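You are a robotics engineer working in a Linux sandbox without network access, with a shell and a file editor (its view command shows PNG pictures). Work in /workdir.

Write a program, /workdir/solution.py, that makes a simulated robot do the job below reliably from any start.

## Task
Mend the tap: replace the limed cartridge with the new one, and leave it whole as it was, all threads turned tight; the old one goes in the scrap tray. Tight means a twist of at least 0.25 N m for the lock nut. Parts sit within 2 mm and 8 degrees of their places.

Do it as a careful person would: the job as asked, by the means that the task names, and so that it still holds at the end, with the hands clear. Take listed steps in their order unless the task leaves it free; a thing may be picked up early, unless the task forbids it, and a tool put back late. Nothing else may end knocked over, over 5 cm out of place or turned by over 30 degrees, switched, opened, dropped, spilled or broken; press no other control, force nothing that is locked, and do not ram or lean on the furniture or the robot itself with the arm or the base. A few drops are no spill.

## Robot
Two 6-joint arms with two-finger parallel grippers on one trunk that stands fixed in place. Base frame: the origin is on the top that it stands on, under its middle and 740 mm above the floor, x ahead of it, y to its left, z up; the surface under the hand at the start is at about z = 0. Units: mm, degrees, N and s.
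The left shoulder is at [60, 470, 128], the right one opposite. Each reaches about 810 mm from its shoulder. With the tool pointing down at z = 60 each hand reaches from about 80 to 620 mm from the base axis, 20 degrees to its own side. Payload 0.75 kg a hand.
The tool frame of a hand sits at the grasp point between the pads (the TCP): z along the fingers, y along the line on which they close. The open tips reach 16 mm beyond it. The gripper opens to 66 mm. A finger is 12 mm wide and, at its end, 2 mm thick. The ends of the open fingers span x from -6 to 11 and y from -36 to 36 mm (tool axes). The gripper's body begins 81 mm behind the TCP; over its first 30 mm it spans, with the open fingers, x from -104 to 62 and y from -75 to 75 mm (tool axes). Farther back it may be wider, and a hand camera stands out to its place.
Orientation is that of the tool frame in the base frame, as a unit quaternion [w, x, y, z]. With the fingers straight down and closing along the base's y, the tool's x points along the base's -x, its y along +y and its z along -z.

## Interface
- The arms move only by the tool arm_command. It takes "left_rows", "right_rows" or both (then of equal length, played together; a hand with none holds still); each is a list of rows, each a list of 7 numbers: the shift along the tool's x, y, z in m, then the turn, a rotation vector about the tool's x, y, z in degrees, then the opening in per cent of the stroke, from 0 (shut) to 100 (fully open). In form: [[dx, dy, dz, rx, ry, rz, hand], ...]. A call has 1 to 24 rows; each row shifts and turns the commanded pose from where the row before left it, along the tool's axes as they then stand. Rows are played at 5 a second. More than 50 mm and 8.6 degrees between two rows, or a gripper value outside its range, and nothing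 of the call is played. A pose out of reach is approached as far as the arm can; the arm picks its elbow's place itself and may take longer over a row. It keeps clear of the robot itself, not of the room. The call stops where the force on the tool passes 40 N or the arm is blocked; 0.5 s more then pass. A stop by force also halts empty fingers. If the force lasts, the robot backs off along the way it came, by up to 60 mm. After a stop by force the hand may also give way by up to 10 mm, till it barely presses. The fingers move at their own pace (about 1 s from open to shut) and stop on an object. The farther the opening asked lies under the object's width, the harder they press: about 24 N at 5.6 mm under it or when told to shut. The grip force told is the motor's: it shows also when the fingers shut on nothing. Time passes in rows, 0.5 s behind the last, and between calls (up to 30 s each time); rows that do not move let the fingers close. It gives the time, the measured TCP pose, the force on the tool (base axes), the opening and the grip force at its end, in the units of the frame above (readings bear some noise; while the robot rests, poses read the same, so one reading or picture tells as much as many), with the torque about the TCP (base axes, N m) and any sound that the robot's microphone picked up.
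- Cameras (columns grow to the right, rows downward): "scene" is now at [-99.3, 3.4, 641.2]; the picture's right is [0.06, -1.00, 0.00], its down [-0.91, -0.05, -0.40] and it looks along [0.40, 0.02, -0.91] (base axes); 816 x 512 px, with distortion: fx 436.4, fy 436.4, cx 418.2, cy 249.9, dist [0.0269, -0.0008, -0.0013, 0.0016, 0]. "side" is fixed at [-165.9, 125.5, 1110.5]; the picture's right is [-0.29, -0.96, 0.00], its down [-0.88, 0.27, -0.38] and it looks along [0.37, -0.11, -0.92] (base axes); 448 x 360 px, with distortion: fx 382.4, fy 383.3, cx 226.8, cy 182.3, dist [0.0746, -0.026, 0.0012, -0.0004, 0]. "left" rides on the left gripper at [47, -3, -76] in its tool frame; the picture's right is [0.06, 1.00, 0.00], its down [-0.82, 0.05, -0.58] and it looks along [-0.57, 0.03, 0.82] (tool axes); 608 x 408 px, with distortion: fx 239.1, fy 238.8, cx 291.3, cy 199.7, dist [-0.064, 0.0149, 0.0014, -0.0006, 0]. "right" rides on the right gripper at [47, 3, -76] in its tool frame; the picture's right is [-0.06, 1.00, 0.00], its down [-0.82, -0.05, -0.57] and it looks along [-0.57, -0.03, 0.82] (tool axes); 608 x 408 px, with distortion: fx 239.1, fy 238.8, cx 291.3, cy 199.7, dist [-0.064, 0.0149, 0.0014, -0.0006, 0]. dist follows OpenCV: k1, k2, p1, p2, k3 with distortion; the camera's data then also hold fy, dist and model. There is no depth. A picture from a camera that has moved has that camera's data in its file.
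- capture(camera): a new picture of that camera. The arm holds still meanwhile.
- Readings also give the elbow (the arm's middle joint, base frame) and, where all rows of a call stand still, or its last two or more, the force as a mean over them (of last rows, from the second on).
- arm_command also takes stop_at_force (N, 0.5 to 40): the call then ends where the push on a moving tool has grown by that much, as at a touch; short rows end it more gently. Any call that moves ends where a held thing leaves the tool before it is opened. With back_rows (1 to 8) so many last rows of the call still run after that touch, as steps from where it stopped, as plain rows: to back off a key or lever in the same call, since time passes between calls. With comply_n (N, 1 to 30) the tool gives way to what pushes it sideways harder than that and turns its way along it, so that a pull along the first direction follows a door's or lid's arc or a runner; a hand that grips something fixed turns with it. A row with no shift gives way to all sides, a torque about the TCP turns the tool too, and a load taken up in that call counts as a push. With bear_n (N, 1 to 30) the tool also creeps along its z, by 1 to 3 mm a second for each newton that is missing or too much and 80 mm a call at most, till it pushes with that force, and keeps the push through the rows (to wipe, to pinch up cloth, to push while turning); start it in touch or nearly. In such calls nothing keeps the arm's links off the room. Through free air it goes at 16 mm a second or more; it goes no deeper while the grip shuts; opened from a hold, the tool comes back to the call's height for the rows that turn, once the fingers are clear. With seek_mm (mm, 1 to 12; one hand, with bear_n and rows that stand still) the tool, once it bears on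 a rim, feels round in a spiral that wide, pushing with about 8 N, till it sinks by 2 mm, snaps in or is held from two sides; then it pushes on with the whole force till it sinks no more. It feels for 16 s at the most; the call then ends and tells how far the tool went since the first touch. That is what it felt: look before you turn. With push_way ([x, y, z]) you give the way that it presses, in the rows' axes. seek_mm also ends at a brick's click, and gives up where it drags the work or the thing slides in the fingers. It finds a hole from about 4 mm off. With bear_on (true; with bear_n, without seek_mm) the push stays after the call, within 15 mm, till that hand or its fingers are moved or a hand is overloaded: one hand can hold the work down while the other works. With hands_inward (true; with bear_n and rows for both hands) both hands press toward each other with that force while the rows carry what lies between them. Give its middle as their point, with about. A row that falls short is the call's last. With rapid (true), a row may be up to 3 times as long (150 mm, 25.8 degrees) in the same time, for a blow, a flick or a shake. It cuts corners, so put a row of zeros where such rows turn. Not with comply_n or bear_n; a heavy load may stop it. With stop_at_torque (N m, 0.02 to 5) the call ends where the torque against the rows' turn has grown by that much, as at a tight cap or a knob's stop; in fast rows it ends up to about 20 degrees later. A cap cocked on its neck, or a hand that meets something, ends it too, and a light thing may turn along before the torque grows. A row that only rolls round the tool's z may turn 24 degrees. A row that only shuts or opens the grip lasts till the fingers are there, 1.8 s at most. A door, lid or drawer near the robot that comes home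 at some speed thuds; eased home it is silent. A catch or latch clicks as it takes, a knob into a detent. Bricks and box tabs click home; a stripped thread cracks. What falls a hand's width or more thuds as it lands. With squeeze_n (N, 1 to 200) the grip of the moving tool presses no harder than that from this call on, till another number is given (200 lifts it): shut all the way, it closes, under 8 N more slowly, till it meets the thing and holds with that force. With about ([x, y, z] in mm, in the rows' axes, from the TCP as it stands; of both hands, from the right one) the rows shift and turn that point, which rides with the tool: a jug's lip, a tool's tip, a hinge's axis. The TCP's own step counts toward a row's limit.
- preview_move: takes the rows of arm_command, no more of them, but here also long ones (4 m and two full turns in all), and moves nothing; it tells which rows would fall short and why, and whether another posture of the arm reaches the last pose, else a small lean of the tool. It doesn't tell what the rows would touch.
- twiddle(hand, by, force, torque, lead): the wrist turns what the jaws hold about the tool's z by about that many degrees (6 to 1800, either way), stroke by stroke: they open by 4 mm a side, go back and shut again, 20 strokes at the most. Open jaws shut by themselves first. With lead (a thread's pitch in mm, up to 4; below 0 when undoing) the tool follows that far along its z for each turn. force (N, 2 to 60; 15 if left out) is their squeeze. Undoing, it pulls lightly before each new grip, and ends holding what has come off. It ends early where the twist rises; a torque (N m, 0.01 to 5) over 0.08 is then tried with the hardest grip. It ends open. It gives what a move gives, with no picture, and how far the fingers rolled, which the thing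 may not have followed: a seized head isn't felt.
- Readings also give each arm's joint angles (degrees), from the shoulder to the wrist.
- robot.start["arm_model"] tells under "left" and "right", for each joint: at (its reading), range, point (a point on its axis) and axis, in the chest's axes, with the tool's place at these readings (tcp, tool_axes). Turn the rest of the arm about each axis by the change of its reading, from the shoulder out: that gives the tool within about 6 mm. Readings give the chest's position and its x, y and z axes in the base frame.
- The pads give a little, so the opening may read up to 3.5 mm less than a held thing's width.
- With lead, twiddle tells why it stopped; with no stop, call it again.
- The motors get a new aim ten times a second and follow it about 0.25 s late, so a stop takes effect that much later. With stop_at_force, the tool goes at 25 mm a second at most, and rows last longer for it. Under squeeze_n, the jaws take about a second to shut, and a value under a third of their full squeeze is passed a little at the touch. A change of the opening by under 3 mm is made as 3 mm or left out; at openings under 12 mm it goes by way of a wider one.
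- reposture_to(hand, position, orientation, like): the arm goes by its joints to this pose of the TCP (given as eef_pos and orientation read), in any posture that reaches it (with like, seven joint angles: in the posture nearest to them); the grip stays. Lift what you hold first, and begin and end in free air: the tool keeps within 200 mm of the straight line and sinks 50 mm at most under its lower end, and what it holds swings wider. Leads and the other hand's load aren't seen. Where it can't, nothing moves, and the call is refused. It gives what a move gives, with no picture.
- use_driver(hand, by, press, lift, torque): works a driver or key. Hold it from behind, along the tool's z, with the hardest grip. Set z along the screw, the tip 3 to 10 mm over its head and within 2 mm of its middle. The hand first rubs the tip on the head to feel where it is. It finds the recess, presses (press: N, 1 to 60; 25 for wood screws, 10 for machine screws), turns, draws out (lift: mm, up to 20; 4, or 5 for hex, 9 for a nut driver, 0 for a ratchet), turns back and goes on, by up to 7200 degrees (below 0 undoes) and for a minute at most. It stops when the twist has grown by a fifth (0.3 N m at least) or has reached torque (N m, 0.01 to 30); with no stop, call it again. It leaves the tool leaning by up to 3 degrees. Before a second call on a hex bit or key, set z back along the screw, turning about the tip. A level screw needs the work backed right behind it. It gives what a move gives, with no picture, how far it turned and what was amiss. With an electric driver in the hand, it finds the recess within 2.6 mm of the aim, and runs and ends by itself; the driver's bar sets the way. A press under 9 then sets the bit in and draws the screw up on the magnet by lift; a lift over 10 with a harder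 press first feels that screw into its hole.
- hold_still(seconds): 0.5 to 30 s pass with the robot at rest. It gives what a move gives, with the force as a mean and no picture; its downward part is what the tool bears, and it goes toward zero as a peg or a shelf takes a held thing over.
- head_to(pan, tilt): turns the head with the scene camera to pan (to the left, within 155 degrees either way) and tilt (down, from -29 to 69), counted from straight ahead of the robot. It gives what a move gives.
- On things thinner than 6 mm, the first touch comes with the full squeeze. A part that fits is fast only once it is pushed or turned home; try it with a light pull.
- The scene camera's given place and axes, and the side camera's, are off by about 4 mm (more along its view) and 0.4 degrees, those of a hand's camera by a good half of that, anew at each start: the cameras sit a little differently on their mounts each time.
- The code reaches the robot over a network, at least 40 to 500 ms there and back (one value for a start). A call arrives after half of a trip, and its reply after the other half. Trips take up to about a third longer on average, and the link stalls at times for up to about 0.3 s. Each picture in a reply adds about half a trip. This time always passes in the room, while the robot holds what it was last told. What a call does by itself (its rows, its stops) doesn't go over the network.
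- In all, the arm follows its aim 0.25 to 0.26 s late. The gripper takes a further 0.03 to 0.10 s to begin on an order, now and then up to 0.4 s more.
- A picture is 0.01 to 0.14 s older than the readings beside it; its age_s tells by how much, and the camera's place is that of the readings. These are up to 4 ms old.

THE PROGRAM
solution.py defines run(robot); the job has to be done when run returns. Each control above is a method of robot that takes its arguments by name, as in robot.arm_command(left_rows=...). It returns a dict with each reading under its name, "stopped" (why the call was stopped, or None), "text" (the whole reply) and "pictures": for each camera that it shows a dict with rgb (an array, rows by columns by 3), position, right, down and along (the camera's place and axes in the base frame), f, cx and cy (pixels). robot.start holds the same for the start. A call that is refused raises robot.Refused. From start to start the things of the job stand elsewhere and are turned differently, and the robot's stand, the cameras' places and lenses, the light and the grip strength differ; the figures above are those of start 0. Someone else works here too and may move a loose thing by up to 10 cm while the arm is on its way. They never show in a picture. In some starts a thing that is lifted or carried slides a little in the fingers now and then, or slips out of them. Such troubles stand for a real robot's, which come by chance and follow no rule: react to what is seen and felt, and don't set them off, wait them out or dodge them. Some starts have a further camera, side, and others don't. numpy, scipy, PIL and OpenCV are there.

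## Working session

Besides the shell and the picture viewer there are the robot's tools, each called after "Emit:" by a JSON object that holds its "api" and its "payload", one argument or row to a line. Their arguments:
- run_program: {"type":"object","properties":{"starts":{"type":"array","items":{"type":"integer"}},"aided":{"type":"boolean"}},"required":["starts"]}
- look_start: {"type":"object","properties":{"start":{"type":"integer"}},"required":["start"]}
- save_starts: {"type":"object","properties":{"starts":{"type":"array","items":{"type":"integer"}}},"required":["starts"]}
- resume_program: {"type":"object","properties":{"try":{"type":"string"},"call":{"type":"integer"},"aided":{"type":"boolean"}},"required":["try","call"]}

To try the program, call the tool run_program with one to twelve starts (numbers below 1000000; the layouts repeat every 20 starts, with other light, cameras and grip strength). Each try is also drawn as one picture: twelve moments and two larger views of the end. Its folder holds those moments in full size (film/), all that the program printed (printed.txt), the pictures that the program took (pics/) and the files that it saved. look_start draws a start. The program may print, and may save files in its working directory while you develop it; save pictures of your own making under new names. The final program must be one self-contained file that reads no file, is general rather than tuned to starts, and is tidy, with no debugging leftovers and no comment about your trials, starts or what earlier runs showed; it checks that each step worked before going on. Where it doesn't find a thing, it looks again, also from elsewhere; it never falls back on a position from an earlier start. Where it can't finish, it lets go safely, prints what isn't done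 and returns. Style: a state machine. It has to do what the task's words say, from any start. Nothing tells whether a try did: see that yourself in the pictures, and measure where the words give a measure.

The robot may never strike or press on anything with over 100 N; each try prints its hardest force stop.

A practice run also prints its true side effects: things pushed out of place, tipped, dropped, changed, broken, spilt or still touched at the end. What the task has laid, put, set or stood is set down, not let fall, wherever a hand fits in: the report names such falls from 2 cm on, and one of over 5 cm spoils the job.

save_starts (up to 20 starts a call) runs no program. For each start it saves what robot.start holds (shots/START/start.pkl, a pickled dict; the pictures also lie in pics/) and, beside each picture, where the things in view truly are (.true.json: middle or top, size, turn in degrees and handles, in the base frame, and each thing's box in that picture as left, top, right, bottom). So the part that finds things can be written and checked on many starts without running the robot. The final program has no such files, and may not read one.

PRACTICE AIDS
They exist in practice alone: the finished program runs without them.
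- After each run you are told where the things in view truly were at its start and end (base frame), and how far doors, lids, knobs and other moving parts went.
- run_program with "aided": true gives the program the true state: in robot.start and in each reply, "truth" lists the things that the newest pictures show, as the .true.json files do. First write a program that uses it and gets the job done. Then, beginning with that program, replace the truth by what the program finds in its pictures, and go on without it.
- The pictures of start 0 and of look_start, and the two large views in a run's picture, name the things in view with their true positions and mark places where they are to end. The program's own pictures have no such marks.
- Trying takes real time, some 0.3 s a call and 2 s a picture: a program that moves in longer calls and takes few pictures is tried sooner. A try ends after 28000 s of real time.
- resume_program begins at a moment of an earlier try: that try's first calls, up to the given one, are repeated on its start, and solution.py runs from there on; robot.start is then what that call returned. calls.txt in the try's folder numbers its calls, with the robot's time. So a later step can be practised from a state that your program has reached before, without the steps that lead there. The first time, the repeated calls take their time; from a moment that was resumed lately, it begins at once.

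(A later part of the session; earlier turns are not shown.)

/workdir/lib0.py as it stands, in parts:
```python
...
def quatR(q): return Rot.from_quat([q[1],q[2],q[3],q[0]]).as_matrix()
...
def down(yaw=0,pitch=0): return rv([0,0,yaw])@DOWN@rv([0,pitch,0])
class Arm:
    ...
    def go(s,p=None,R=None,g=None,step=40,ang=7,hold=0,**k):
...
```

View /workdir/runs/002_start12/film.png

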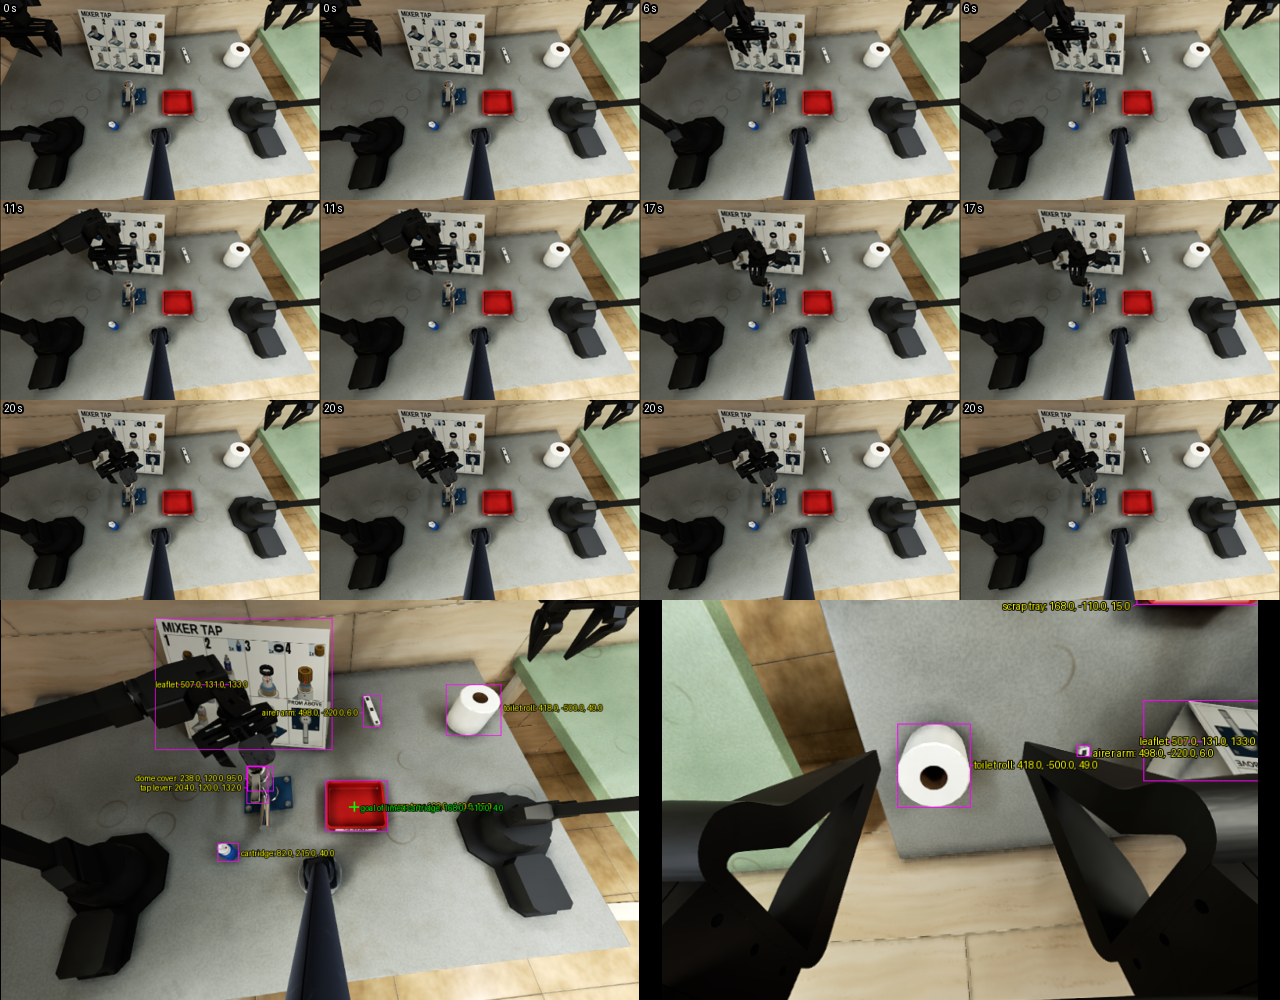

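```bash
cd /workdir; cat > mont.py <<'EOF'
import sys,cv2,numpy as np,glob,os
# mont.py out cols scale [crop=x0,y0,x1,y1] [rot] files...
out,cols,sc=sys.argv[1],int(sys.argv[2]),float(sys.argv[3]); a=sys.argv[4:]
crop=None;rot=False;gam=1
while a and (a[0].startswith('crop=') or a[0]=='rot' or a[0].startswith('gam=')):
    if a[0]=='rot': rot=True
    elif a[0].startswith('gam='): gam=float(a[0][4:])
    else: crop=list(map(int,a[0][5:].split(',')))
    a=a[1:]
ims=[]
for f in a:
    im=cv2.imread(f)
    if crop: im=im[crop[1]:crop[3],crop[0]:crop[2]]
    if rot: im=im[::-1,::-1]
    if gam!=1: im=(255*(im/255.)**gam).astype(np.uint8)
    im=cv2.resize(im,None,fx=sc,fy=sc,interpolation=cv2.INTER_CUBIC if sc>1 else cv2.INTER_AREA)
    cv2.putText(im,os.path.basename(f)[:-4],(3,14),0,.5,(0,255,255),1)
    ims.append(im)
h=max(i.shape[0] for i in ims);w=max(i.shape[1] for i in ims)
ims=[cv2.copyMakeBorder(i,0,h-i.shape[0],0,w-i.shape[1],0) for i in ims]
while len(ims)%cols: ims.append(ims[0]*0)
cv2.imwrite(out,np.vstack([np.hstack(ims[i:i+cols]) for i in range(0,len(ims),cols)]))
EOF
P=runs/002_start12/pics; python3 mont.py v/a.png 2 1.5 rot $P/004_left.png $P/006_left.png $P/011_left.png $P/015_left.png;  python3 mont.py v/b.png 2 1.5 $P/018_left.png $P/020_left.png $P/022_left.png $P/024_left.png $P/027_left.png $P/029_left.png
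```

```text
(no output)
```

View /workdir/v/a.png

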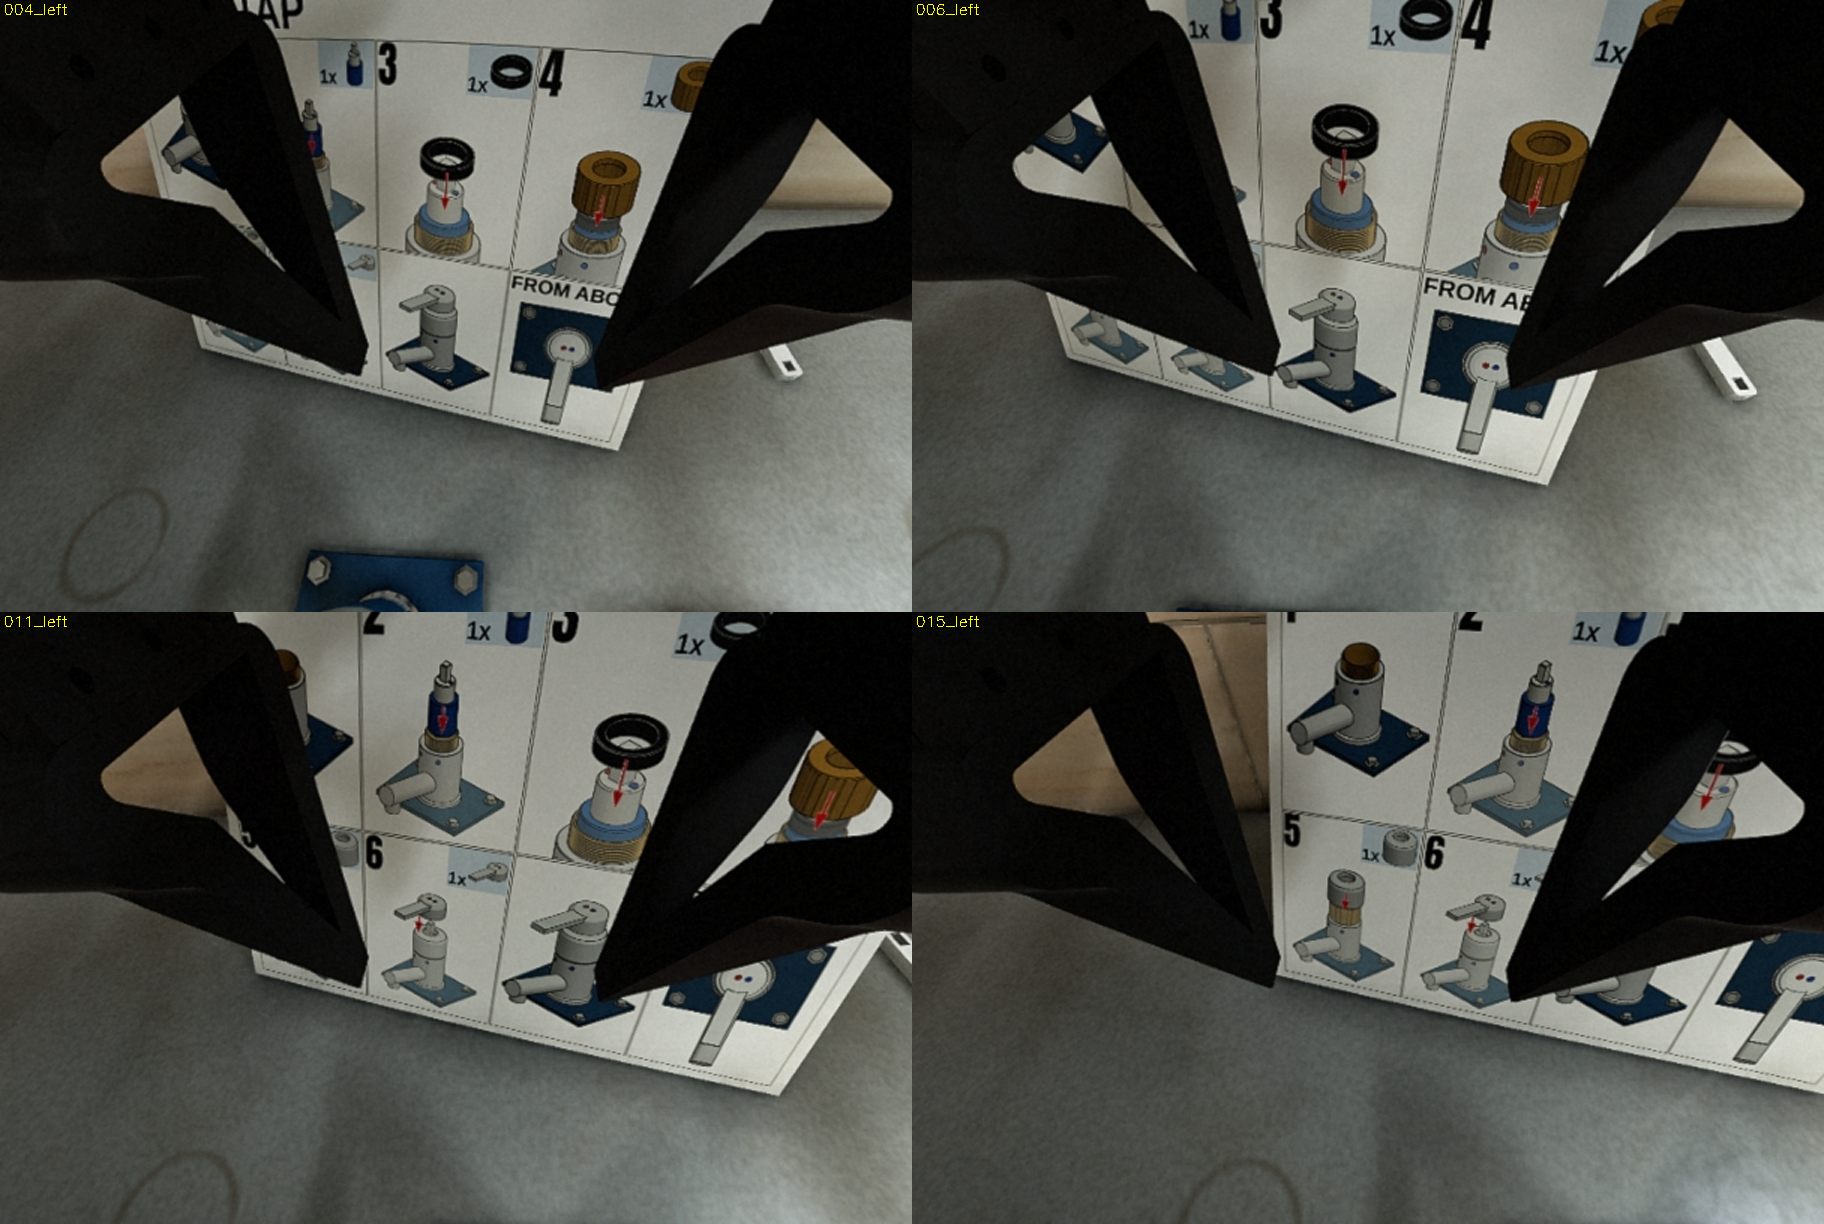

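View /workdir/v/b.png

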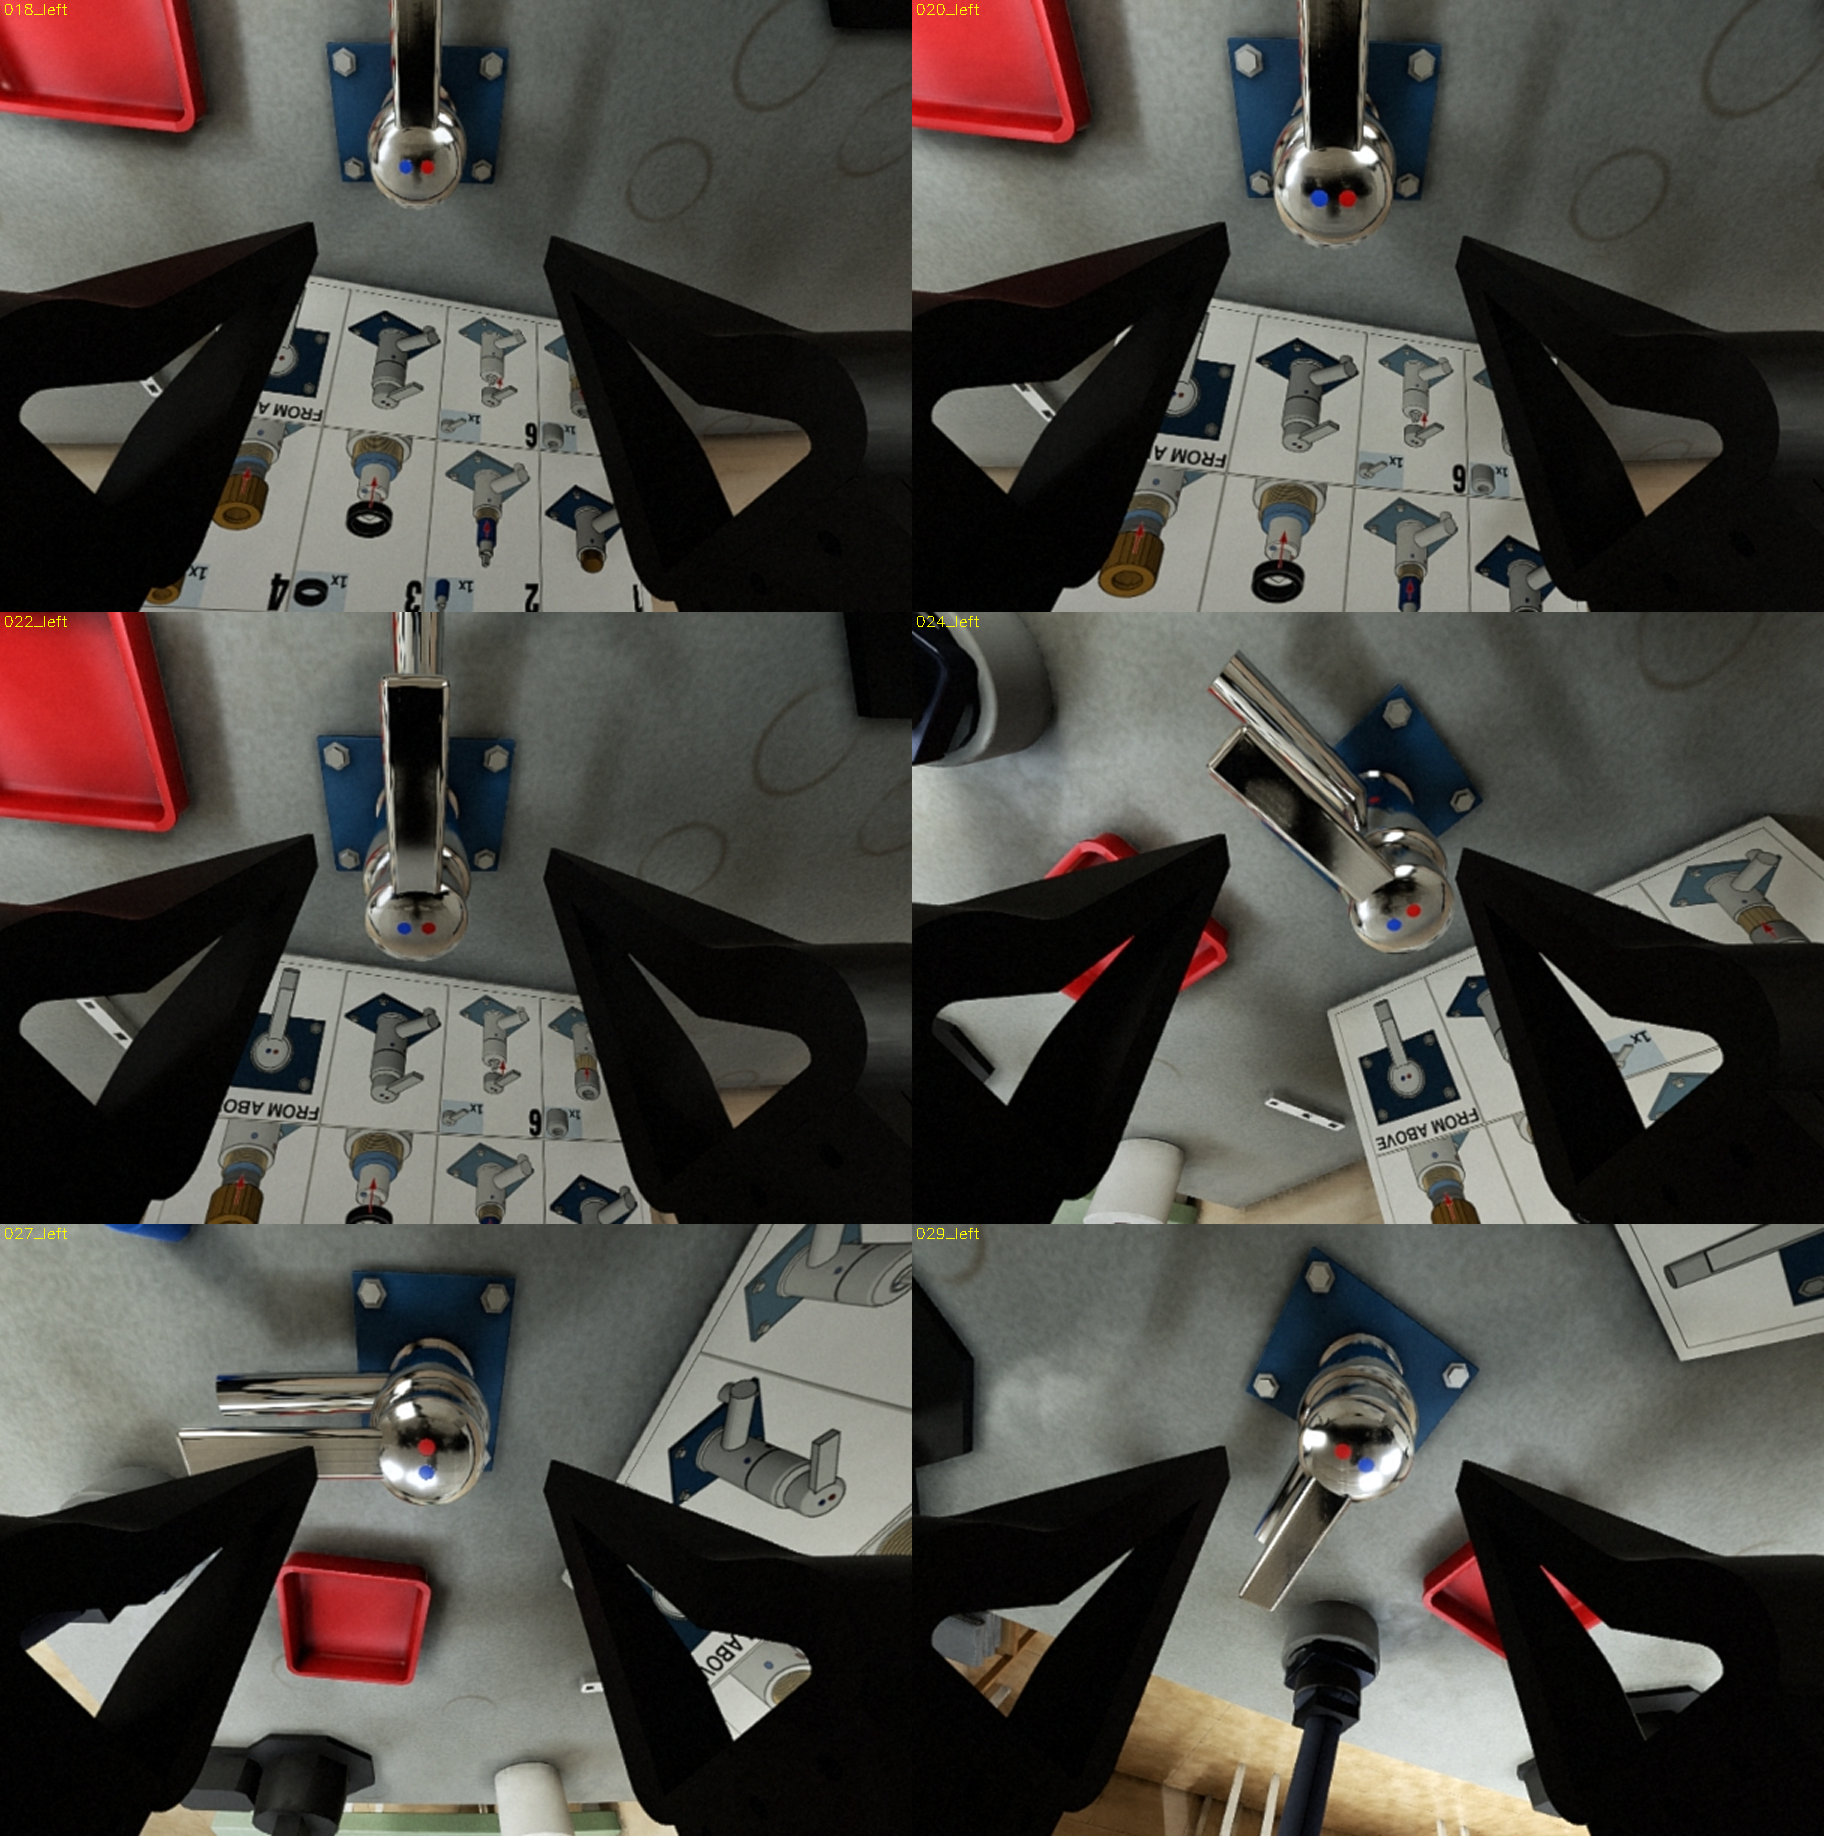

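```bash
cd /workdir; cat > t1.py <<'EOF'
from lib0 import *
np.set_printoptions(suppress=True,linewidth=200)
ims=[]
for i in range(20):
    s=pickle.load(open(f'shots/{i}/start.pkl','rb'))
    for h in ('left','right'):
        p=s['pictures'][h]; R=quatR(s[h+'_orientation']); t=np.array(s[h+'_eef_pos'])
        Rc=np.c_[p['right'],p['down'],p['along']]
        print(i,h,(R.T@(p['position']-t)).round(1),Rot.from_matrix(R.T@Rc).as_rotvec(degrees=True).round(2),p['f'],p['fy'],p['cx'],p['cy'],p['dist'],s[h+'_gripper_width'])
    im=s['pictures']['left']['rgb'][120:220,160:420,::-1]
    ims.append(cv2.resize((255*(im/255.)**.6).astype(np.uint8),None,fx=1.8,fy=1.8))
cv2.imwrite('v/a.png',np.vstack([np.hstack(ims[r*4:r*4+4]) for r in range(5)]))
EOF
python3 t1.py
```

```text
0 left [ 47.7  -2.7 -75.8] [-28.1  -26.49  83.54] 239.1 238.8 291.3 199.7 [-0.064   0.0149  0.0014 -0.0006  0.    ] 66.0
0 right [ 46.8   2.6 -75.1] [-26.95 -28.54  90.19] 239.1 238.8 291.3 199.7 [-0.064   0.0149  0.0014 -0.0006  0.    ] 66.0
1 left [ 47.1  -3.4 -75.6] [-28.09 -26.48  83.59] 239.1 238.8 291.3 199.7 [-0.064   0.0149  0.0014 -0.0006  0.    ] 65.9
1 right [ 46.5   2.9 -75. ] [-26.9  -28.62  90.28] 239.1 238.8 291.3 199.7 [-0.064   0.0149  0.0014 -0.0006  0.    ] 65.9
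2 left [ 47.1  -2.1 -75.7] [-28.13 -26.45  83.56] 239.1 238.8 291.3 199.7 [-0.064   0.0149  0.0014 -0.0006  0.    ] 65.9
2 right [ 47.3   2.5 -75.1] [-26.88 -28.5   90.2 ] 239.1 238.8 291.3 199.7 [-0.064   0.0149  0.0014 -0.0006  0.    ] 65.9
3 left [ 46.4  -3.1 -75.6] [-28.04 -26.47  83.53] 239.1 238.8 291.3 199.7 [-0.064   0.0149  0.0014 -0.0006  0.    ] 66.1
3 right [ 47.1   2.7 -75.1] [-26.89 -28.56  90.15] 239.1 238.8 291.3 199.7 [-0.064   0.0149  0.0014 -0.0006  0.    ] 66.1
4 left [ 47.3  -2.3 -75.8] [-28.21 -26.4   83.64] 239.1 238.8 291.3 199.7 [-0.064   0.0149  0.0014 -0.0006  0.    ] 66.1
4 right [ 47.6   2.9 -75.3] [-27.   -28.5   90.22] 239.1 238.8 291.3 199.7 [-0.064   0.0149  0.0014 -0.0006  0.    ] 66.1
5 left [ 46.6  -2.2 -75.8] [-28.13 -26.64  83.59] 239.1 238.8 291.3 199.7 [-0.064   0.0149  0.0014 -0.0006  0.    ] 65.9
5 right [ 47.1   3.1 -75.4] [-26.93 -28.73  90.29] 239.1 238.8 291.3 199.7 [-0.064   0.0149  0.0014 -0.0006  0.    ] 65.9
6 left [ 47.6  -2.5 -75.7] [-28.09 -26.45  83.68] 239.1 238.8 291.3 199.7 [-0.064   0.0149  0.0014 -0.0006  0.    ] 66.1
6 right [ 47.3   2.6 -74.9] [-26.96 -28.56  90.24] 239.1 238.8 291.3 199.7 [-0.064   0.0149  0.0014 -0.0006  0.    ] 66.1
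7 left [ 47.2  -2.6 -75.6] [-28.17 -26.51  83.63] 239.1 238.8 291.3 199.7 [-0.064   0.0149  0.0014 -0.0006  0.    ] 66.0
7 right [ 47.1   2.5 -75. ] [-27.02 -28.57  90.27] 239.1 238.8 291.3 199.7 [-0.064   0.0149  0.0014 -0.0006  0.    ] 66.0
8 left [ 46.2  -3.  -75.6] [-28.13 -26.42  83.55] 239.1 238.8 291.3 199.7 [-0.064   0.0149  0.0014 -0.0006  0.    ] 65.9
8 right [ 46.5   3.2 -75.2] [-27.02 -28.46  90.07] 239.1 238.8 291.3 199.7 [-0.064   0.0149  0.0014 -0.0006  0.    ] 65.9
9 left [ 47.7  -2.7 -75.4] [-28.05 -26.45  83.55] 239.1 238.8 291.3 199.7 [-0.064   0.0149  0.0014 -0.0006  0.    ] 65.9
9 right [ 46.8   2.5 -75.2] [-26.85 -28.56  90.18] 239.1 238.8 291.3 199.7 [-0.064   0.0149  0.0014 -0.0006  0.    ] 65.9
10 left [ 46.5  -3.3 -75.8] [-28.11 -26.48  83.65] 239.1 238.8 291.3 199.7 [-0.064   0.0149  0.0014 -0.0006  0.    ] 66.0
10 right [ 46.6   3.1 -74.9] [-26.89 -28.54  90.31] 239.1 238.8 291.3 199.7 [-0.064   0.0149  0.0014 -0.0006  0.    ] 66.0
11 left [ 46.   -3.2 -75.7] [-28.04 -26.5   83.65] 239.1 238.8 291.3 199.7 [-0.064   0.0149  0.0014 -0.0006  0.    ] 65.9
11 right [ 47.    3.  -75.1] [-26.84 -28.45  90.32] 239.1 238.8 291.3 199.7 [-0.064   0.0149  0.0014 -0.0006  0.    ] 65.9
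12 left [ 47.9  -3.1 -75.6] [-28.12 -26.5   83.58] 239.1 238.8 291.3 199.7 [-0.064   0.0149  0.0014 -0.0006  0.    ] 65.9
12 right [ 46.7   2.5 -75. ] [-26.92 -28.6   90.18] 239.1 238.8 291.3 199.7 [-0.064   0.0149  0.0014 -0.0006  0.    ] 65.9
13 left [ 47.3  -2.4 -75.7] [-28.12 -26.47  83.63] 239.1 238.8 291.3 199.7 [-0.064   0.0149  0.0014 -0.0006  0.    ] 66.0
13 right [ 47.4   3.  -75.1] [-26.96 -28.6   90.17] 239.1 238.8 291.3 199.7 [-0.064   0.0149  0.0014 -0.0006  0.    ] 66.0
14 left [ 47.6  -3.4 -75.5] [-28.13 -26.33  83.55] 239.1 238.8 291.3 199.7 [-0.064   0.0149  0.0014 -0.0006  0.    ] 66.0
14 right [ 46.9   2.5 -75.1] [-26.82 -28.42  90.05] 239.1 238.8 291.3 199.7 [-0.064   0.0149  0.0014 -0.0006  0.    ] 66.0
15 left [ 47.3  -3.4 -75.9] [-28.02 -26.57  83.53] 239.1 238.8 291.3 199.7 [-0.064   0.0149  0.0014 -0.0006  0.    ] 66.0
15 right [ 46.5   2.8 -75.2] [-26.92 -28.53  90.26] 239.1 238.8 291.3 199.7 [-0.064   0.0149  0.0014 -0.0006  0.    ] 66.0
16 left [ 46.4  -3.3 -75.4] [-28.07 -26.5   83.69] 239.1 238.8 291.3 199.7 [-0.064   0.0149  0.0014 -0.0006  0.    ] 66.0
16 right [ 46.5   2.8 -75.1] [-26.95 -28.46  90.23] 239.1 238.8 291.3 199.7 [-0.064   0.0149  0.0014 -0.0006  0.    ] 66.0
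17 left [ 47.3  -2.  -75.8] [-28.1  -26.49  83.53] 239.1 238.8 291.3 199.7 [-0.064   0.0149  0.0014 -0.0006  0.    ] 66.0
17 right [ 47.2   2.7 -74.9] [-26.94 -28.5   90.08] 239.1 238.8 291.3 199.7 [-0.064   0.0149  0.0014 -0.0006  0.    ] 66.0
18 left [ 46.6  -1.9 -75.6] [-28.01 -26.5   83.62] 239.1 238.8 291.3 199.7 [-0.064   0.0149  0.0014 -0.0006  0.    ] 66.0
18 right [ 47.2   2.6 -74.7] [-26.9  -28.6   90.11] 239.1 238.8 291.3 199.7 [-0.064   0.0149  0.0014 -0.0006  0.    ] 66.0
19 left [ 47.2  -2.3 -75.5] [-28.08 -26.48  83.55] 239.1 238.8 291.3 199.7 [-0.064   0.0149  0.0014 -0.0006  0.    ] 66.0
19 right [ 47.2   2.9 -75.3] [-26.95 -28.5   90.23] 239.1 238.8 291.3 199.7 [-0.064   0.0149  0.0014 -0.0006  0.    ] 66.0
```

View /workdir/v/a.png

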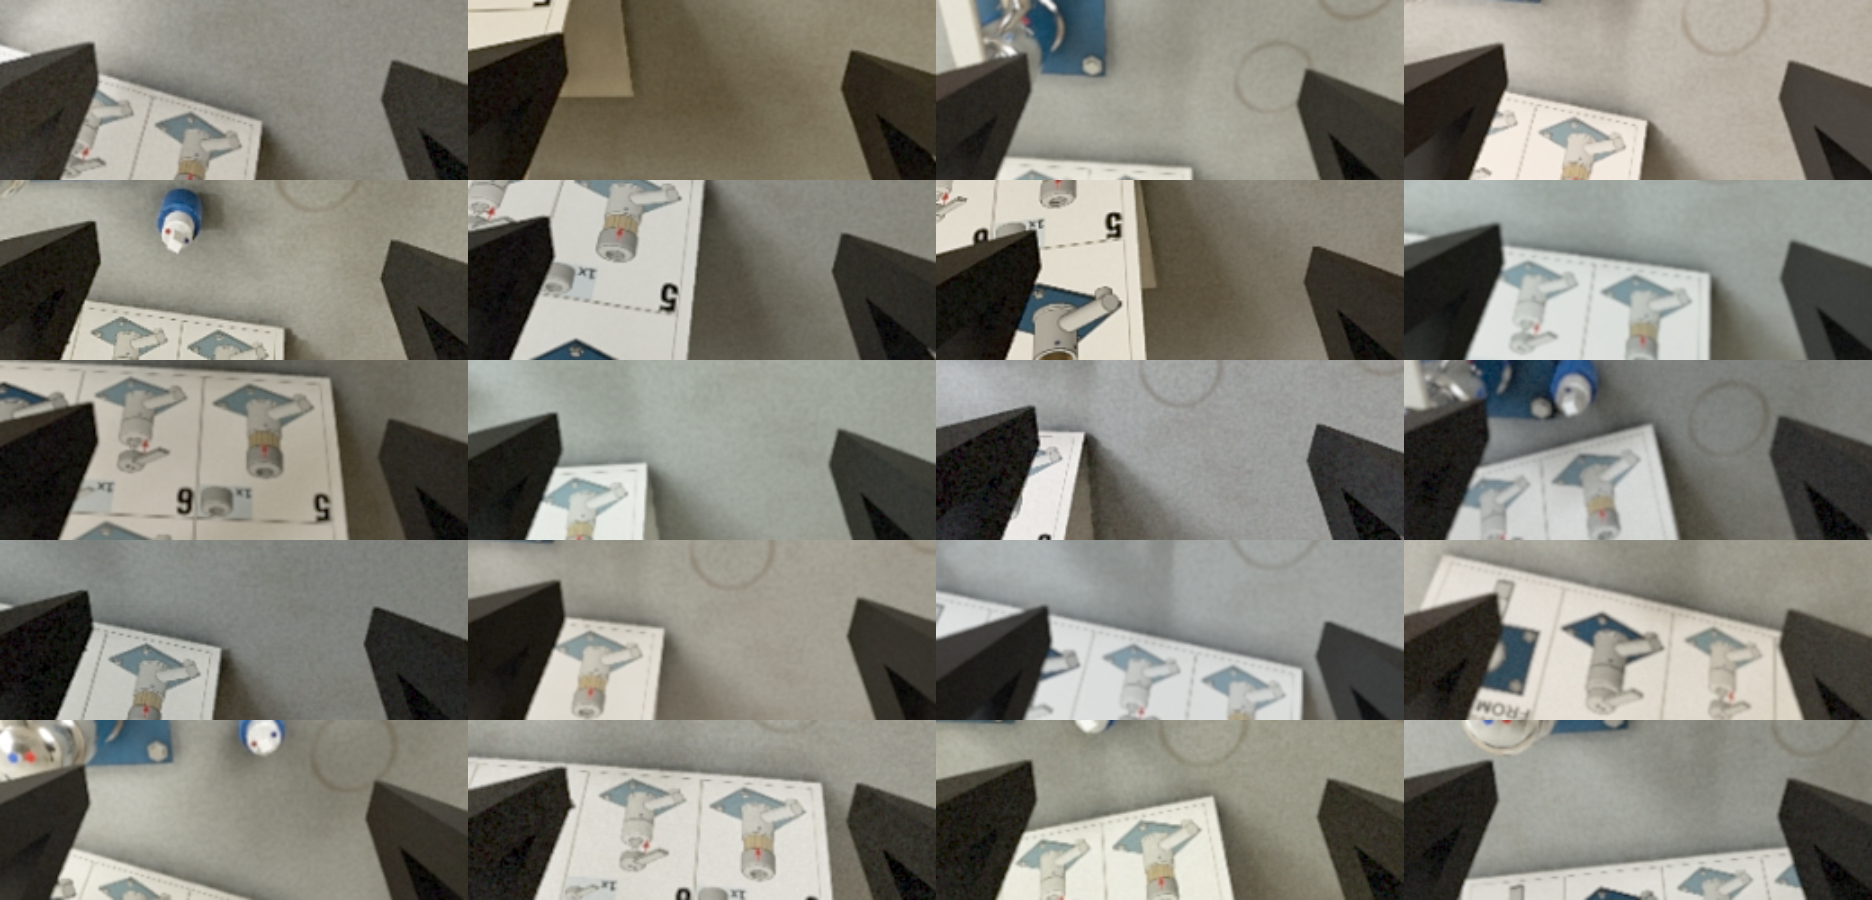

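```bash
cd /workdir; cat >> lib0.py <<'EOF'
LOG=[]
def snap(a,tag='',cam=None):
    r=a.r.capture(camera=cam or a.h); p=dict(r['pictures'][cam or a.h])
    LOG.append(dict(tag=tag,pic=p,read={k:v for k,v in a.last.items() if k not in('pictures','text')},cmd=(a.p.copy(),a.R.copy()),truth=r.get('truth')))
    return p
def dump(robot):
    pickle.dump(dict(log=LOG,start={k:v for k,v in robot.start.items() if k!='pictures'}),open('log.pkl','wb'))
EOF
cat lib0.py > solution.py; cat >> solution.py <<'EOF'
def run(robot):
    T={t['name']:t for t in robot.start['truth']}
    a=Arm(robot,'left')
    tap=np.array(T['dome cover']['centre'],float); tap[2]=0
    a.go([200,380,300],down(-170))
    for g in (100,80,60,40,20,0,100):
        a.go(g=g,hold=3); snap(a,'finger')
    a.go(tap+[0,0,300],down(-170))
    for yaw in (-170,-135,-90,-45,0,45,90):
        a.go(tap+[0,0,250],down(yaw),hold=2); snap(a,'view')
        a.go(tap+[0,0,185],down(yaw),hold=2); snap(a,'view')
        a.go(tap+[0,0,200],down(yaw),hold=2); snap(a,'view')
        if yaw<60:
            R=down(yaw,-20); a.go(tap+[0,0,185]+down(yaw)@[70,0,0],R,hold=2); snap(a,'view')
    a.go(tap+[0,0,250],down(0))
    dump(robot)
EOF
```

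```text
(no output)
```

Emit:
{"api": "run_program", "payload": {
  "starts": [12,3,16],
  "aided": true
}}

```text
start 12: the program ran to its end; ended at 70 s after 72 calls; force stops 0; side effects: none; picture: runs/003_start12/film.png
truly, at the start (base frame, mm): cartridge middle [82.0, 215.0, 40.0], turned 89.0 degrees; dome cover middle [238.0, 120.0, 95.0], turned -90.0 degrees; tap lever middle [204.0, 120.0, 132.0], turned -90.0 degrees; scrap tray top [168.0, -110.0, 4.0], turned -97.0 degrees; toilet roll middle [418.0, -500.0, 49.0], turned -11.0 degrees; leaflet middle [507.0, 131.0, 133.0], turned -102.0 degrees; airer arm middle [498.0, -220.0, 6.0], turned 6.0 degrees
truly, at the end (base frame, mm): cartridge middle [82.0, 215.0, 40.0], turned 89.0 degrees; dome cover middle [238.0, 120.0, 95.0], turned -90.0 degrees; tap lever middle [204.0, 120.0, 132.0], turned -90.0 degrees; scrap tray top [168.0, -110.0, 4.0], turned -97.0 degrees; toilet roll middle [418.0, -500.0, 49.0], turned -11.0 degrees; leaflet middle [507.0, 131.0, 133.0], turned -102.0 degrees; scrap tray middle [168.0, -110.0, 15.0], turned -97.0 degrees; airer arm middle [498.0, -220.0, 6.0], turned 6.0 degrees
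 M=[-0.05, 0.02, -0.05] w=65.9 gf=0.0 q=[63.1, 6.8, 0.0, 87.8, -0.6, 86.3, 17.9] stop=None
go t=47.0 cmd=[188.5 169.5 185. ] err=[ 3.2  0.7 -2.7] rerr=[ 0.8 -0.3 -0.1] F=[2.2, -3.6, 1.2] M=[0.08, 0.03, -0.05] w=65.9 gf=0.0 q=[72.1, -16.1, 0.0, 118.1, -10.8, 61.2, 30.7] stop=None
go t=49.6 cmd=[238. 120. 250.] err=[-3.   0.9 -2.8] rerr=[ 0.9 -0.5 -0.9] F=[-2.1, 5.2, -2.7] M=[0.02, -0.06, -0.06] w=65.9 gf=0.1 q=[63.8, 6.6, 0.0, 78.1, -0.8, 95.9, 62.8] stop=None
go t=51.1 cmd=[238. 120. 185.] err=[-1.4 -0.8  1.9] rerr=[ 0.3 -0.8 -0.8] F=[-0.2, -0.9, 1.4] M=[0.09, -0.02, -0.06] w=65.9 gf=0.1 q=[63.7, 6.7, 0.0, 89.5, -0.8, 83.7, 62.9] stop=None
go t=52.4 cmd=[238. 120. 200.] err=[-2.2  1.3 -4.2] rerr=[ 1.  -0.5 -0.8] F=[-1.5, 4.0, -1.4] M=[-0.04, -0.05, -0.11] w=65.9 gf=0.1 q=[63.7, 6.7, 0.0, 87.8, -0.8, 86.3, 62.9] stop=None
go t=54.1 cmd=[168. 120. 185.] err=[ 2.6 -1.6 -6.2] rerr=[ 1.2 -0.3 -0. ] F=[1.0, -6.4, 0.8] M=[0.08, 0.06, -0.05] w=65.9 gf=0.1 q=[83.4, 0.8, 0.0, 100.9, -20.8, 77.8, 87.4] stop=None
go t=56.8 cmd=[238. 120. 250.] err=[-2.3  0.4 -2.3] rerr=[ 0.7 -0.2 -0.7] F=[-3.3, 4.7, -2.9] M=[-0.07, -0.04, -0.07] w=65.9 gf=0.1 q=[63.6, 6.8, 0.0, 77.7, -0.4, 96.0, 107.8] stop=None
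go t=58.2 cmd=[238. 120. 185.] err=[-1.2 -0.8 -0.3] rerr=[ 0.3 -0.4 -0.7] F=[0.4, -1.5, 3.0] M=[0.05, -0.02, -0.08] w=65.9 gf=0.0 q=[63.5, 6.9, 0.0, 89.7, -0.4, 83.4, 107.8] stop=None
go t=59.5 cmd=[238. 120. 200.] err=[-2.1  1.4 -6.2] rerr=[ 1.1  0.1 -0.6] F=[-1.2, 3.3, -2.0] M=[-0.04, -0.01, -0.06] w=65.9 gf=0.1 q=[63.5, 6.8, 0.0, 88.0, -0.4, 86.1, 107.9] stop=None
go t=61.1 cmd=[188.5  70.5 185. ] err=[ 0.3  2.1 -4.5] rerr=[ 0.8 -0.2 -0.1] F=[-0.9, 6.6, -1.5] M=[-0.06, 0.04, -0.11] w=65.9 gf=0.1 q=[79.9, 19.5, 0.0, 75.0, -16.7, 97.7, 124.1] stop=None
go t=63.8 cmd=[238. 120. 250.] err=[-0.6 -2.6 -6.5] rerr=[ 1.1 -0.1 -0.4] F=[2.9, -5.8, 2.6] M=[0.05, -0.02, -0.09] w=65.9 gf=0.0 q=[63.6, 7.7, 0.0, 77.4, -0.6, 95.8, 153.1] stop=None
go t=65.3 cmd=[238. 120. 185.] err=[-1.1 -2.  -4.4] rerr=[ 0.6 -0.3 -0.5] F=[2.9, -4.2, 1.4] M=[0.08, -0.01, -0.05] w=65.9 gf=0.1 q=[63.6, 7.5, 0.0, 89.7, -0.6, 83.3, 153.1] stop=None
go t=66.5 cmd=[238. 120. 200.] err=[ -1.9   1.3 -10.9] rerr=[ 1.7  0.2 -0.3] F=[-0.7, -0.9, -3.7] M=[-0.04, -0.06, -0.02] w=65.9 gf=0.1 q=[63.5, 7.4, 0.0, 88.1, -0.6, 86.0, 153.1] stop=None
go t=69.8 cmd=[238. 120. 250.] err=[-1.5 -0.4 -7.3] rerr=[1.1 0.1 0.5] F=[-1.3, 3.4, -3.6] M=[-0.07, 0.0, 0.07] w=65.9 gf=0.1 q=[63.4, 7.3, 0.0, 78.1, -0.4, 95.7, 63.8] stop=None

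start 3: the program ran to its end; ended at 69 s after 72 calls; force stops 0; side effects: none; picture: runs/003_start3/film.png
truly, at the start (base frame, mm): cartridge middle [199.0, 155.0, 40.0], turned 49.0 degrees; dome cover middle [338.0, 120.0, 95.0], turned -90.0 degrees; tap lever middle [304.0, 120.0, 132.0], turned -90.0 degrees; scrap tray top [249.0, -147.0, 4.0], turned -61.0 degrees; toilet roll middle [518.0, -500.0, 49.0], turned -11.0 degrees; leaflet middle [564.0, 68.0, 133.0], turned -98.0 degrees
truly, at the end (base frame, mm): cartridge middle [199.0, 155.0, 40.0], turned 49.0 degrees; dome cover middle [338.0, 120.0, 95.0], turned -90.0 degrees; tap lever middle [304.0, 120.0, 132.0], turned -90.0 degrees; scrap tray top [249.0, -147.0, 4.0], turned -61.0 degrees; leaflet middle [564.0, 68.0, 133.0], turned -98.0 degrees; toilet roll middle [518.0, -500.0, 49.0], turned -11.0 degrees; scrap tray middle [249.0, -147.0, 15.0], turned -61.0 degrees
 M=[-0.07, -0.02, -0.05] w=66.1 gf=0.0 q=[51.6, 18.5, 0.0, 72.4, -0.1, 90.6, 6.4] stop=None
go t=46.4 cmd=[288.5 169.5 185. ] err=[ 2.7 -0.3 -2.8] rerr=[ 0.3  0.  -0.1] F=[3.4, -5.0, 2.1] M=[0.08, 0.06, 0.0] w=66.1 gf=0.2 q=[54.1, -7.6, 0.0, 109.7, -3.8, 58.5, 10.5] stop=None
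go t=49.0 cmd=[338. 120. 250.] err=[-3.  -0.2 -2.4] rerr=[ 0.5  0.  -0.7] F=[-5.2, 6.0, -4.6] M=[-0.01, -0.08, -0.06] w=66.1 gf=0.0 q=[52.0, 18.5, 0.0, 61.2, -0.3, 100.7, 51.2] stop=None
go t=50.4 cmd=[338. 120. 185.] err=[-0.1 -3.2 -2.9] rerr=[ 0.5  0.  -0.6] F=[3.5, -4.0, 1.1] M=[0.09, 0.02, -0.02] w=66.1 gf=0.0 q=[51.9, 18.4, 0.0, 73.9, -0.3, 88.1, 51.3] stop=None
go t=51.6 cmd=[338. 120. 200.] err=[-1.1 -1.5 -7.4] rerr=[ 1.   0.5 -0.6] F=[-2.7, 2.1, -4.1] M=[-0.05, -0.04, -0.03] w=66.1 gf=0.0 q=[51.9, 18.4, 0.0, 71.9, -0.3, 90.8, 51.3] stop=None
go t=53.3 cmd=[268. 120. 185.] err=[-0.1 -2.6 -4.4] rerr=[0.8 0.1 0.1] F=[2.3, -5.3, 0.1] M=[0.05, 0.08, 0.0] w=66.1 gf=0.1 q=[68.5, 5.2, 0.0, 94.9, -19.5, 74.0, 72.9] stop=None
go t=55.9 cmd=[338. 120. 250.] err=[-1.8  1.2 -2.9] rerr=[ 0.2  0.1 -0.4] F=[-3.4, 3.1, -2.5] M=[0.02, 0.04, -0.1] w=66.1 gf=0.0 q=[51.7, 18.2, 0.0, 61.8, -0.1, 100.3, 96.2] stop=None
go t=57.4 cmd=[338. 120. 185.] err=[ 0.2 -0.7 -6.1] rerr=[ 0.5  0.2 -0.3] F=[4.2, -6.9, 1.5] M=[0.02, 0.05, -0.06] w=66.1 gf=0.0 q=[51.6, 18.1, 0.0, 75.0, -0.1, 87.4, 96.2] stop=None
go t=58.6 cmd=[338. 120. 200.] err=[ -1.    0.6 -10.1] rerr=[ 0.9  0.6 -0.4] F=[-1.3, 1.7, -2.7] M=[-0.08, -0.02, -0.08] w=66.1 gf=0.0 q=[51.6, 18.1, 0.0, 72.9, -0.1, 90.1, 96.2] stop=None
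go t=60.2 cmd=[288.5  70.5 185. ] err=[-1.1 -1.  -2.1] rerr=[ 0.1  0.  -0.3] F=[-2.2, 7.6, -3.0] M=[-0.11, 0.01, -0.1] w=66.1 gf=0.1 q=[68.3, 25.7, 0.0, 64.8, -18.5, 97.4, 111.8] stop=None
go t=62.9 cmd=[338. 120. 250.] err=[ -1.1  -1.9 -10.8] rerr=[ 1.4  0.7 -0.4] F=[1.4, -2.4, -1.6] M=[0.06, 0.01, -0.07] w=66.1 gf=0.1 q=[52.0, 19.7, 0.0, 61.1, -0.3, 100.8, 141.4] stop=None
go t=64.3 cmd=[338. 120. 185.] err=[-0.8 -2.  -7.3] rerr=[ 1.   0.3 -0.4] F=[4.6, -6.8, 1.8] M=[0.1, 0.03, -0.01] w=66.1 gf=0.1 q=[51.9, 18.5, 0.0, 74.6, -0.3, 87.7, 141.4] stop=None
go t=65.5 cmd=[338. 120. 200.] err=[ -2.3   0.5 -12.6] rerr=[ 1.5  0.8 -0.3] F=[-0.6, -0.4, -3.5] M=[-0.06, -0.07, -0.02] w=66.1 gf=0.0 q=[51.8, 18.3, 0.0, 73.0, -0.3, 90.2, 141.4] stop=None
go t=68.7 cmd=[338. 120. 250.] err=[-2.1  0.  -3.4] rerr=[0.5 0.1 0.2] F=[-4.0, 5.5, -3.1] M=[0.0, -0.04, 0.04] w=66.1 gf=0.0 q=[51.8, 18.6, 0.0, 61.3, -0.2, 100.6, 52.0] stop=None

start 16: the program ran to its end; ended at 69 s after 72 calls; force stops 0; side effects: none; picture: runs/003_start16/film.png
truly, at the start (base frame, mm): cartridge middle [303.0, 162.0, 40.0], turned 114.0 degrees; dome cover middle [288.0, 20.0, 95.0], turned -90.0 degrees; tap lever middle [254.0, 20.0, 132.0], turned -90.0 degrees; scrap tray top [208.0, -261.0, 4.0], turned -78.0 degrees; leaflet middle [520.0, -36.0, 133.0], turned -111.0 degrees; scrap tray middle [208.0, -261.0, 15.0], turned -78.0 degrees
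truly, at the end (base frame, mm): cartridge middle [303.0, 162.0, 40.0], turned 114.0 degrees; dome cover middle [288.0, 20.0, 95.0], turned -90.0 degrees; tap lever middle [254.0, 20.0, 132.0], turned -90.0 degrees; scrap tray top [208.0, -261.0, 4.0], turned -78.0 degrees; leaflet middle [520.0, -36.0, 133.0], turned -111.0 degrees; scrap tray middle [208.0, -261.0, 15.0], turned -78.0 degrees
 -0.04, -0.05] w=65.6 gf=0.1 q=[62.2, 25.5, 0.0, 61.9, 0.1, 94.0, 17.1] stop=None
go t=47.3 cmd=[238.5  69.5 185. ] err=[-6.4 25.8 -6.4] rerr=[0.5 0.1 0. ] F=[2.0, -4.0, 0.3] M=[0.1, 0.07, -0.05] w=65.6 gf=0.1 q=[69.3, -0.5, 0.0, 102.3, -9.3, 60.6, 27.5] stop=None
go t=49.9 cmd=[288.  20. 250.] err=[-9.4 28.3 -0.7] rerr=[-0.1 -0.2 -0.6] F=[-3.4, 7.4, -4.3] M=[-0.05, -0.05, -0.05] w=65.6 gf=0.0 q=[62.6, 25.9, 0.0, 49.2, -0.1, 104.7, 62.0] stop=None
go t=51.4 cmd=[288.  20. 185.] err=[-6.8 23.6 -8.9] rerr=[ 0.6  0.3 -0.5] F=[3.1, -6.0, 1.0] M=[0.05, -0.05, -0.05] w=65.6 gf=0.1 q=[62.6, 25.5, 0.0, 64.0, 0.0, 91.2, 62.0] stop=None
go t=52.6 cmd=[288.  20. 200.] err=[-7.6 25.  -9.9] rerr=[ 0.9  0.5 -0.5] F=[-1.8, 2.0, -2.1] M=[-0.07, -0.08, -0.07] w=65.6 gf=0.1 q=[62.6, 25.4, 0.0, 61.4, 0.1, 94.2, 62.1] stop=None
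go t=54.3 cmd=[218.  20. 185.] err=[-4.8 24.8 -7.3] rerr=[0.7 0.1 0.2] F=[2.1, -6.9, 0.9] M=[0.09, 0.07, -0.02] w=65.6 gf=0.0 q=[78.7, 15.6, 0.0, 81.2, -19.9, 80.5, 81.6] stop=None
go t=57.0 cmd=[288.  20. 250.] err=[-7.6 27.4 -1.2] rerr=[-0.1 -0.1 -0.3] F=[-4.4, 7.9, -4.2] M=[-0.02, -0.06, -0.02] w=65.6 gf=0.1 q=[62.5, 26.5, 0.0, 48.4, -0.1, 105.1, 107.0] stop=None
go t=58.4 cmd=[288.  20. 185.] err=[-5.5 23.8 -8. ] rerr=[ 0.7  0.3 -0.3] F=[4.7, -7.6, 2.2] M=[0.07, -0.01, -0.06] w=65.6 gf=0.0 q=[62.5, 25.6, 0.0, 63.7, -0.1, 91.4, 107.1] stop=None
go t=59.7 cmd=[288.  20. 200.] err=[ -6.3  25.6 -10.2] rerr=[ 1.   0.4 -0.3] F=[-1.2, 0.9, -2.4] M=[-0.07, -0.11, -0.07] w=65.6 gf=0.0 q=[62.5, 25.5, 0.0, 61.3, -0.1, 94.2, 107.1] stop=None
go t=60.8 cmd=[238.5 -29.5 185. ] err=[15.4 47.3  7.3] rerr=[-6.2  6.4 -0.3] F=[-3.8, 8.7, -2.1] M=[-0.09, 0.02, -0.11] w=65.6 gf=0.0 q=[70.8, 32.1, 0.0, 50.6, -10.1, 102.0, 113.7] stop=None
go t=63.5 cmd=[288.  20. 250.] err=[ 22.3  53.3 -14.5] rerr=[-5.8  6.5 -0.5] F=[3.3, -7.3, 3.1] M=[0.08, -0.01, -0.07] w=65.6 gf=0.2 q=[54.1, 22.4, 0.0, 57.9, 8.7, 98.7, 144.9] stop=None
go t=65.0 cmd=[288.  20. 185.] err=[ 18.1  49.1 -11.9] rerr=[-5.8  6.5  0.8] F=[4.8, -5.3, 1.3] M=[0.05, 0.07, 0.07] w=65.6 gf=0.1 q=[54.8, 21.7, 0.0, 71.1, 8.8, 86.2, 144.9] stop=None
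go t=66.2 cmd=[288.  20. 200.] err=[ 16.4  50.9 -16.9] rerr=[-5.4  7.   0.3] F=[-0.1, -0.2, -2.3] M=[-0.04, -0.05, 0.03] w=65.6 gf=0.1 q=[54.8, 21.6, 0.0, 69.3, 8.8, 88.8, 144.9] stop=None
go t=69.5 cmd=[288.  20. 250.] err=[18.7 54.7 -8.1] rerr=[-6.3  6.3  0.3] F=[-4.3, 4.4, -3.3] M=[-0.06, -0.04, 0.04] w=65.6 gf=0.0 q=[54.3, 21.5, 0.0, 58.2, 8.9, 98.8, 56.0] stop=None
```

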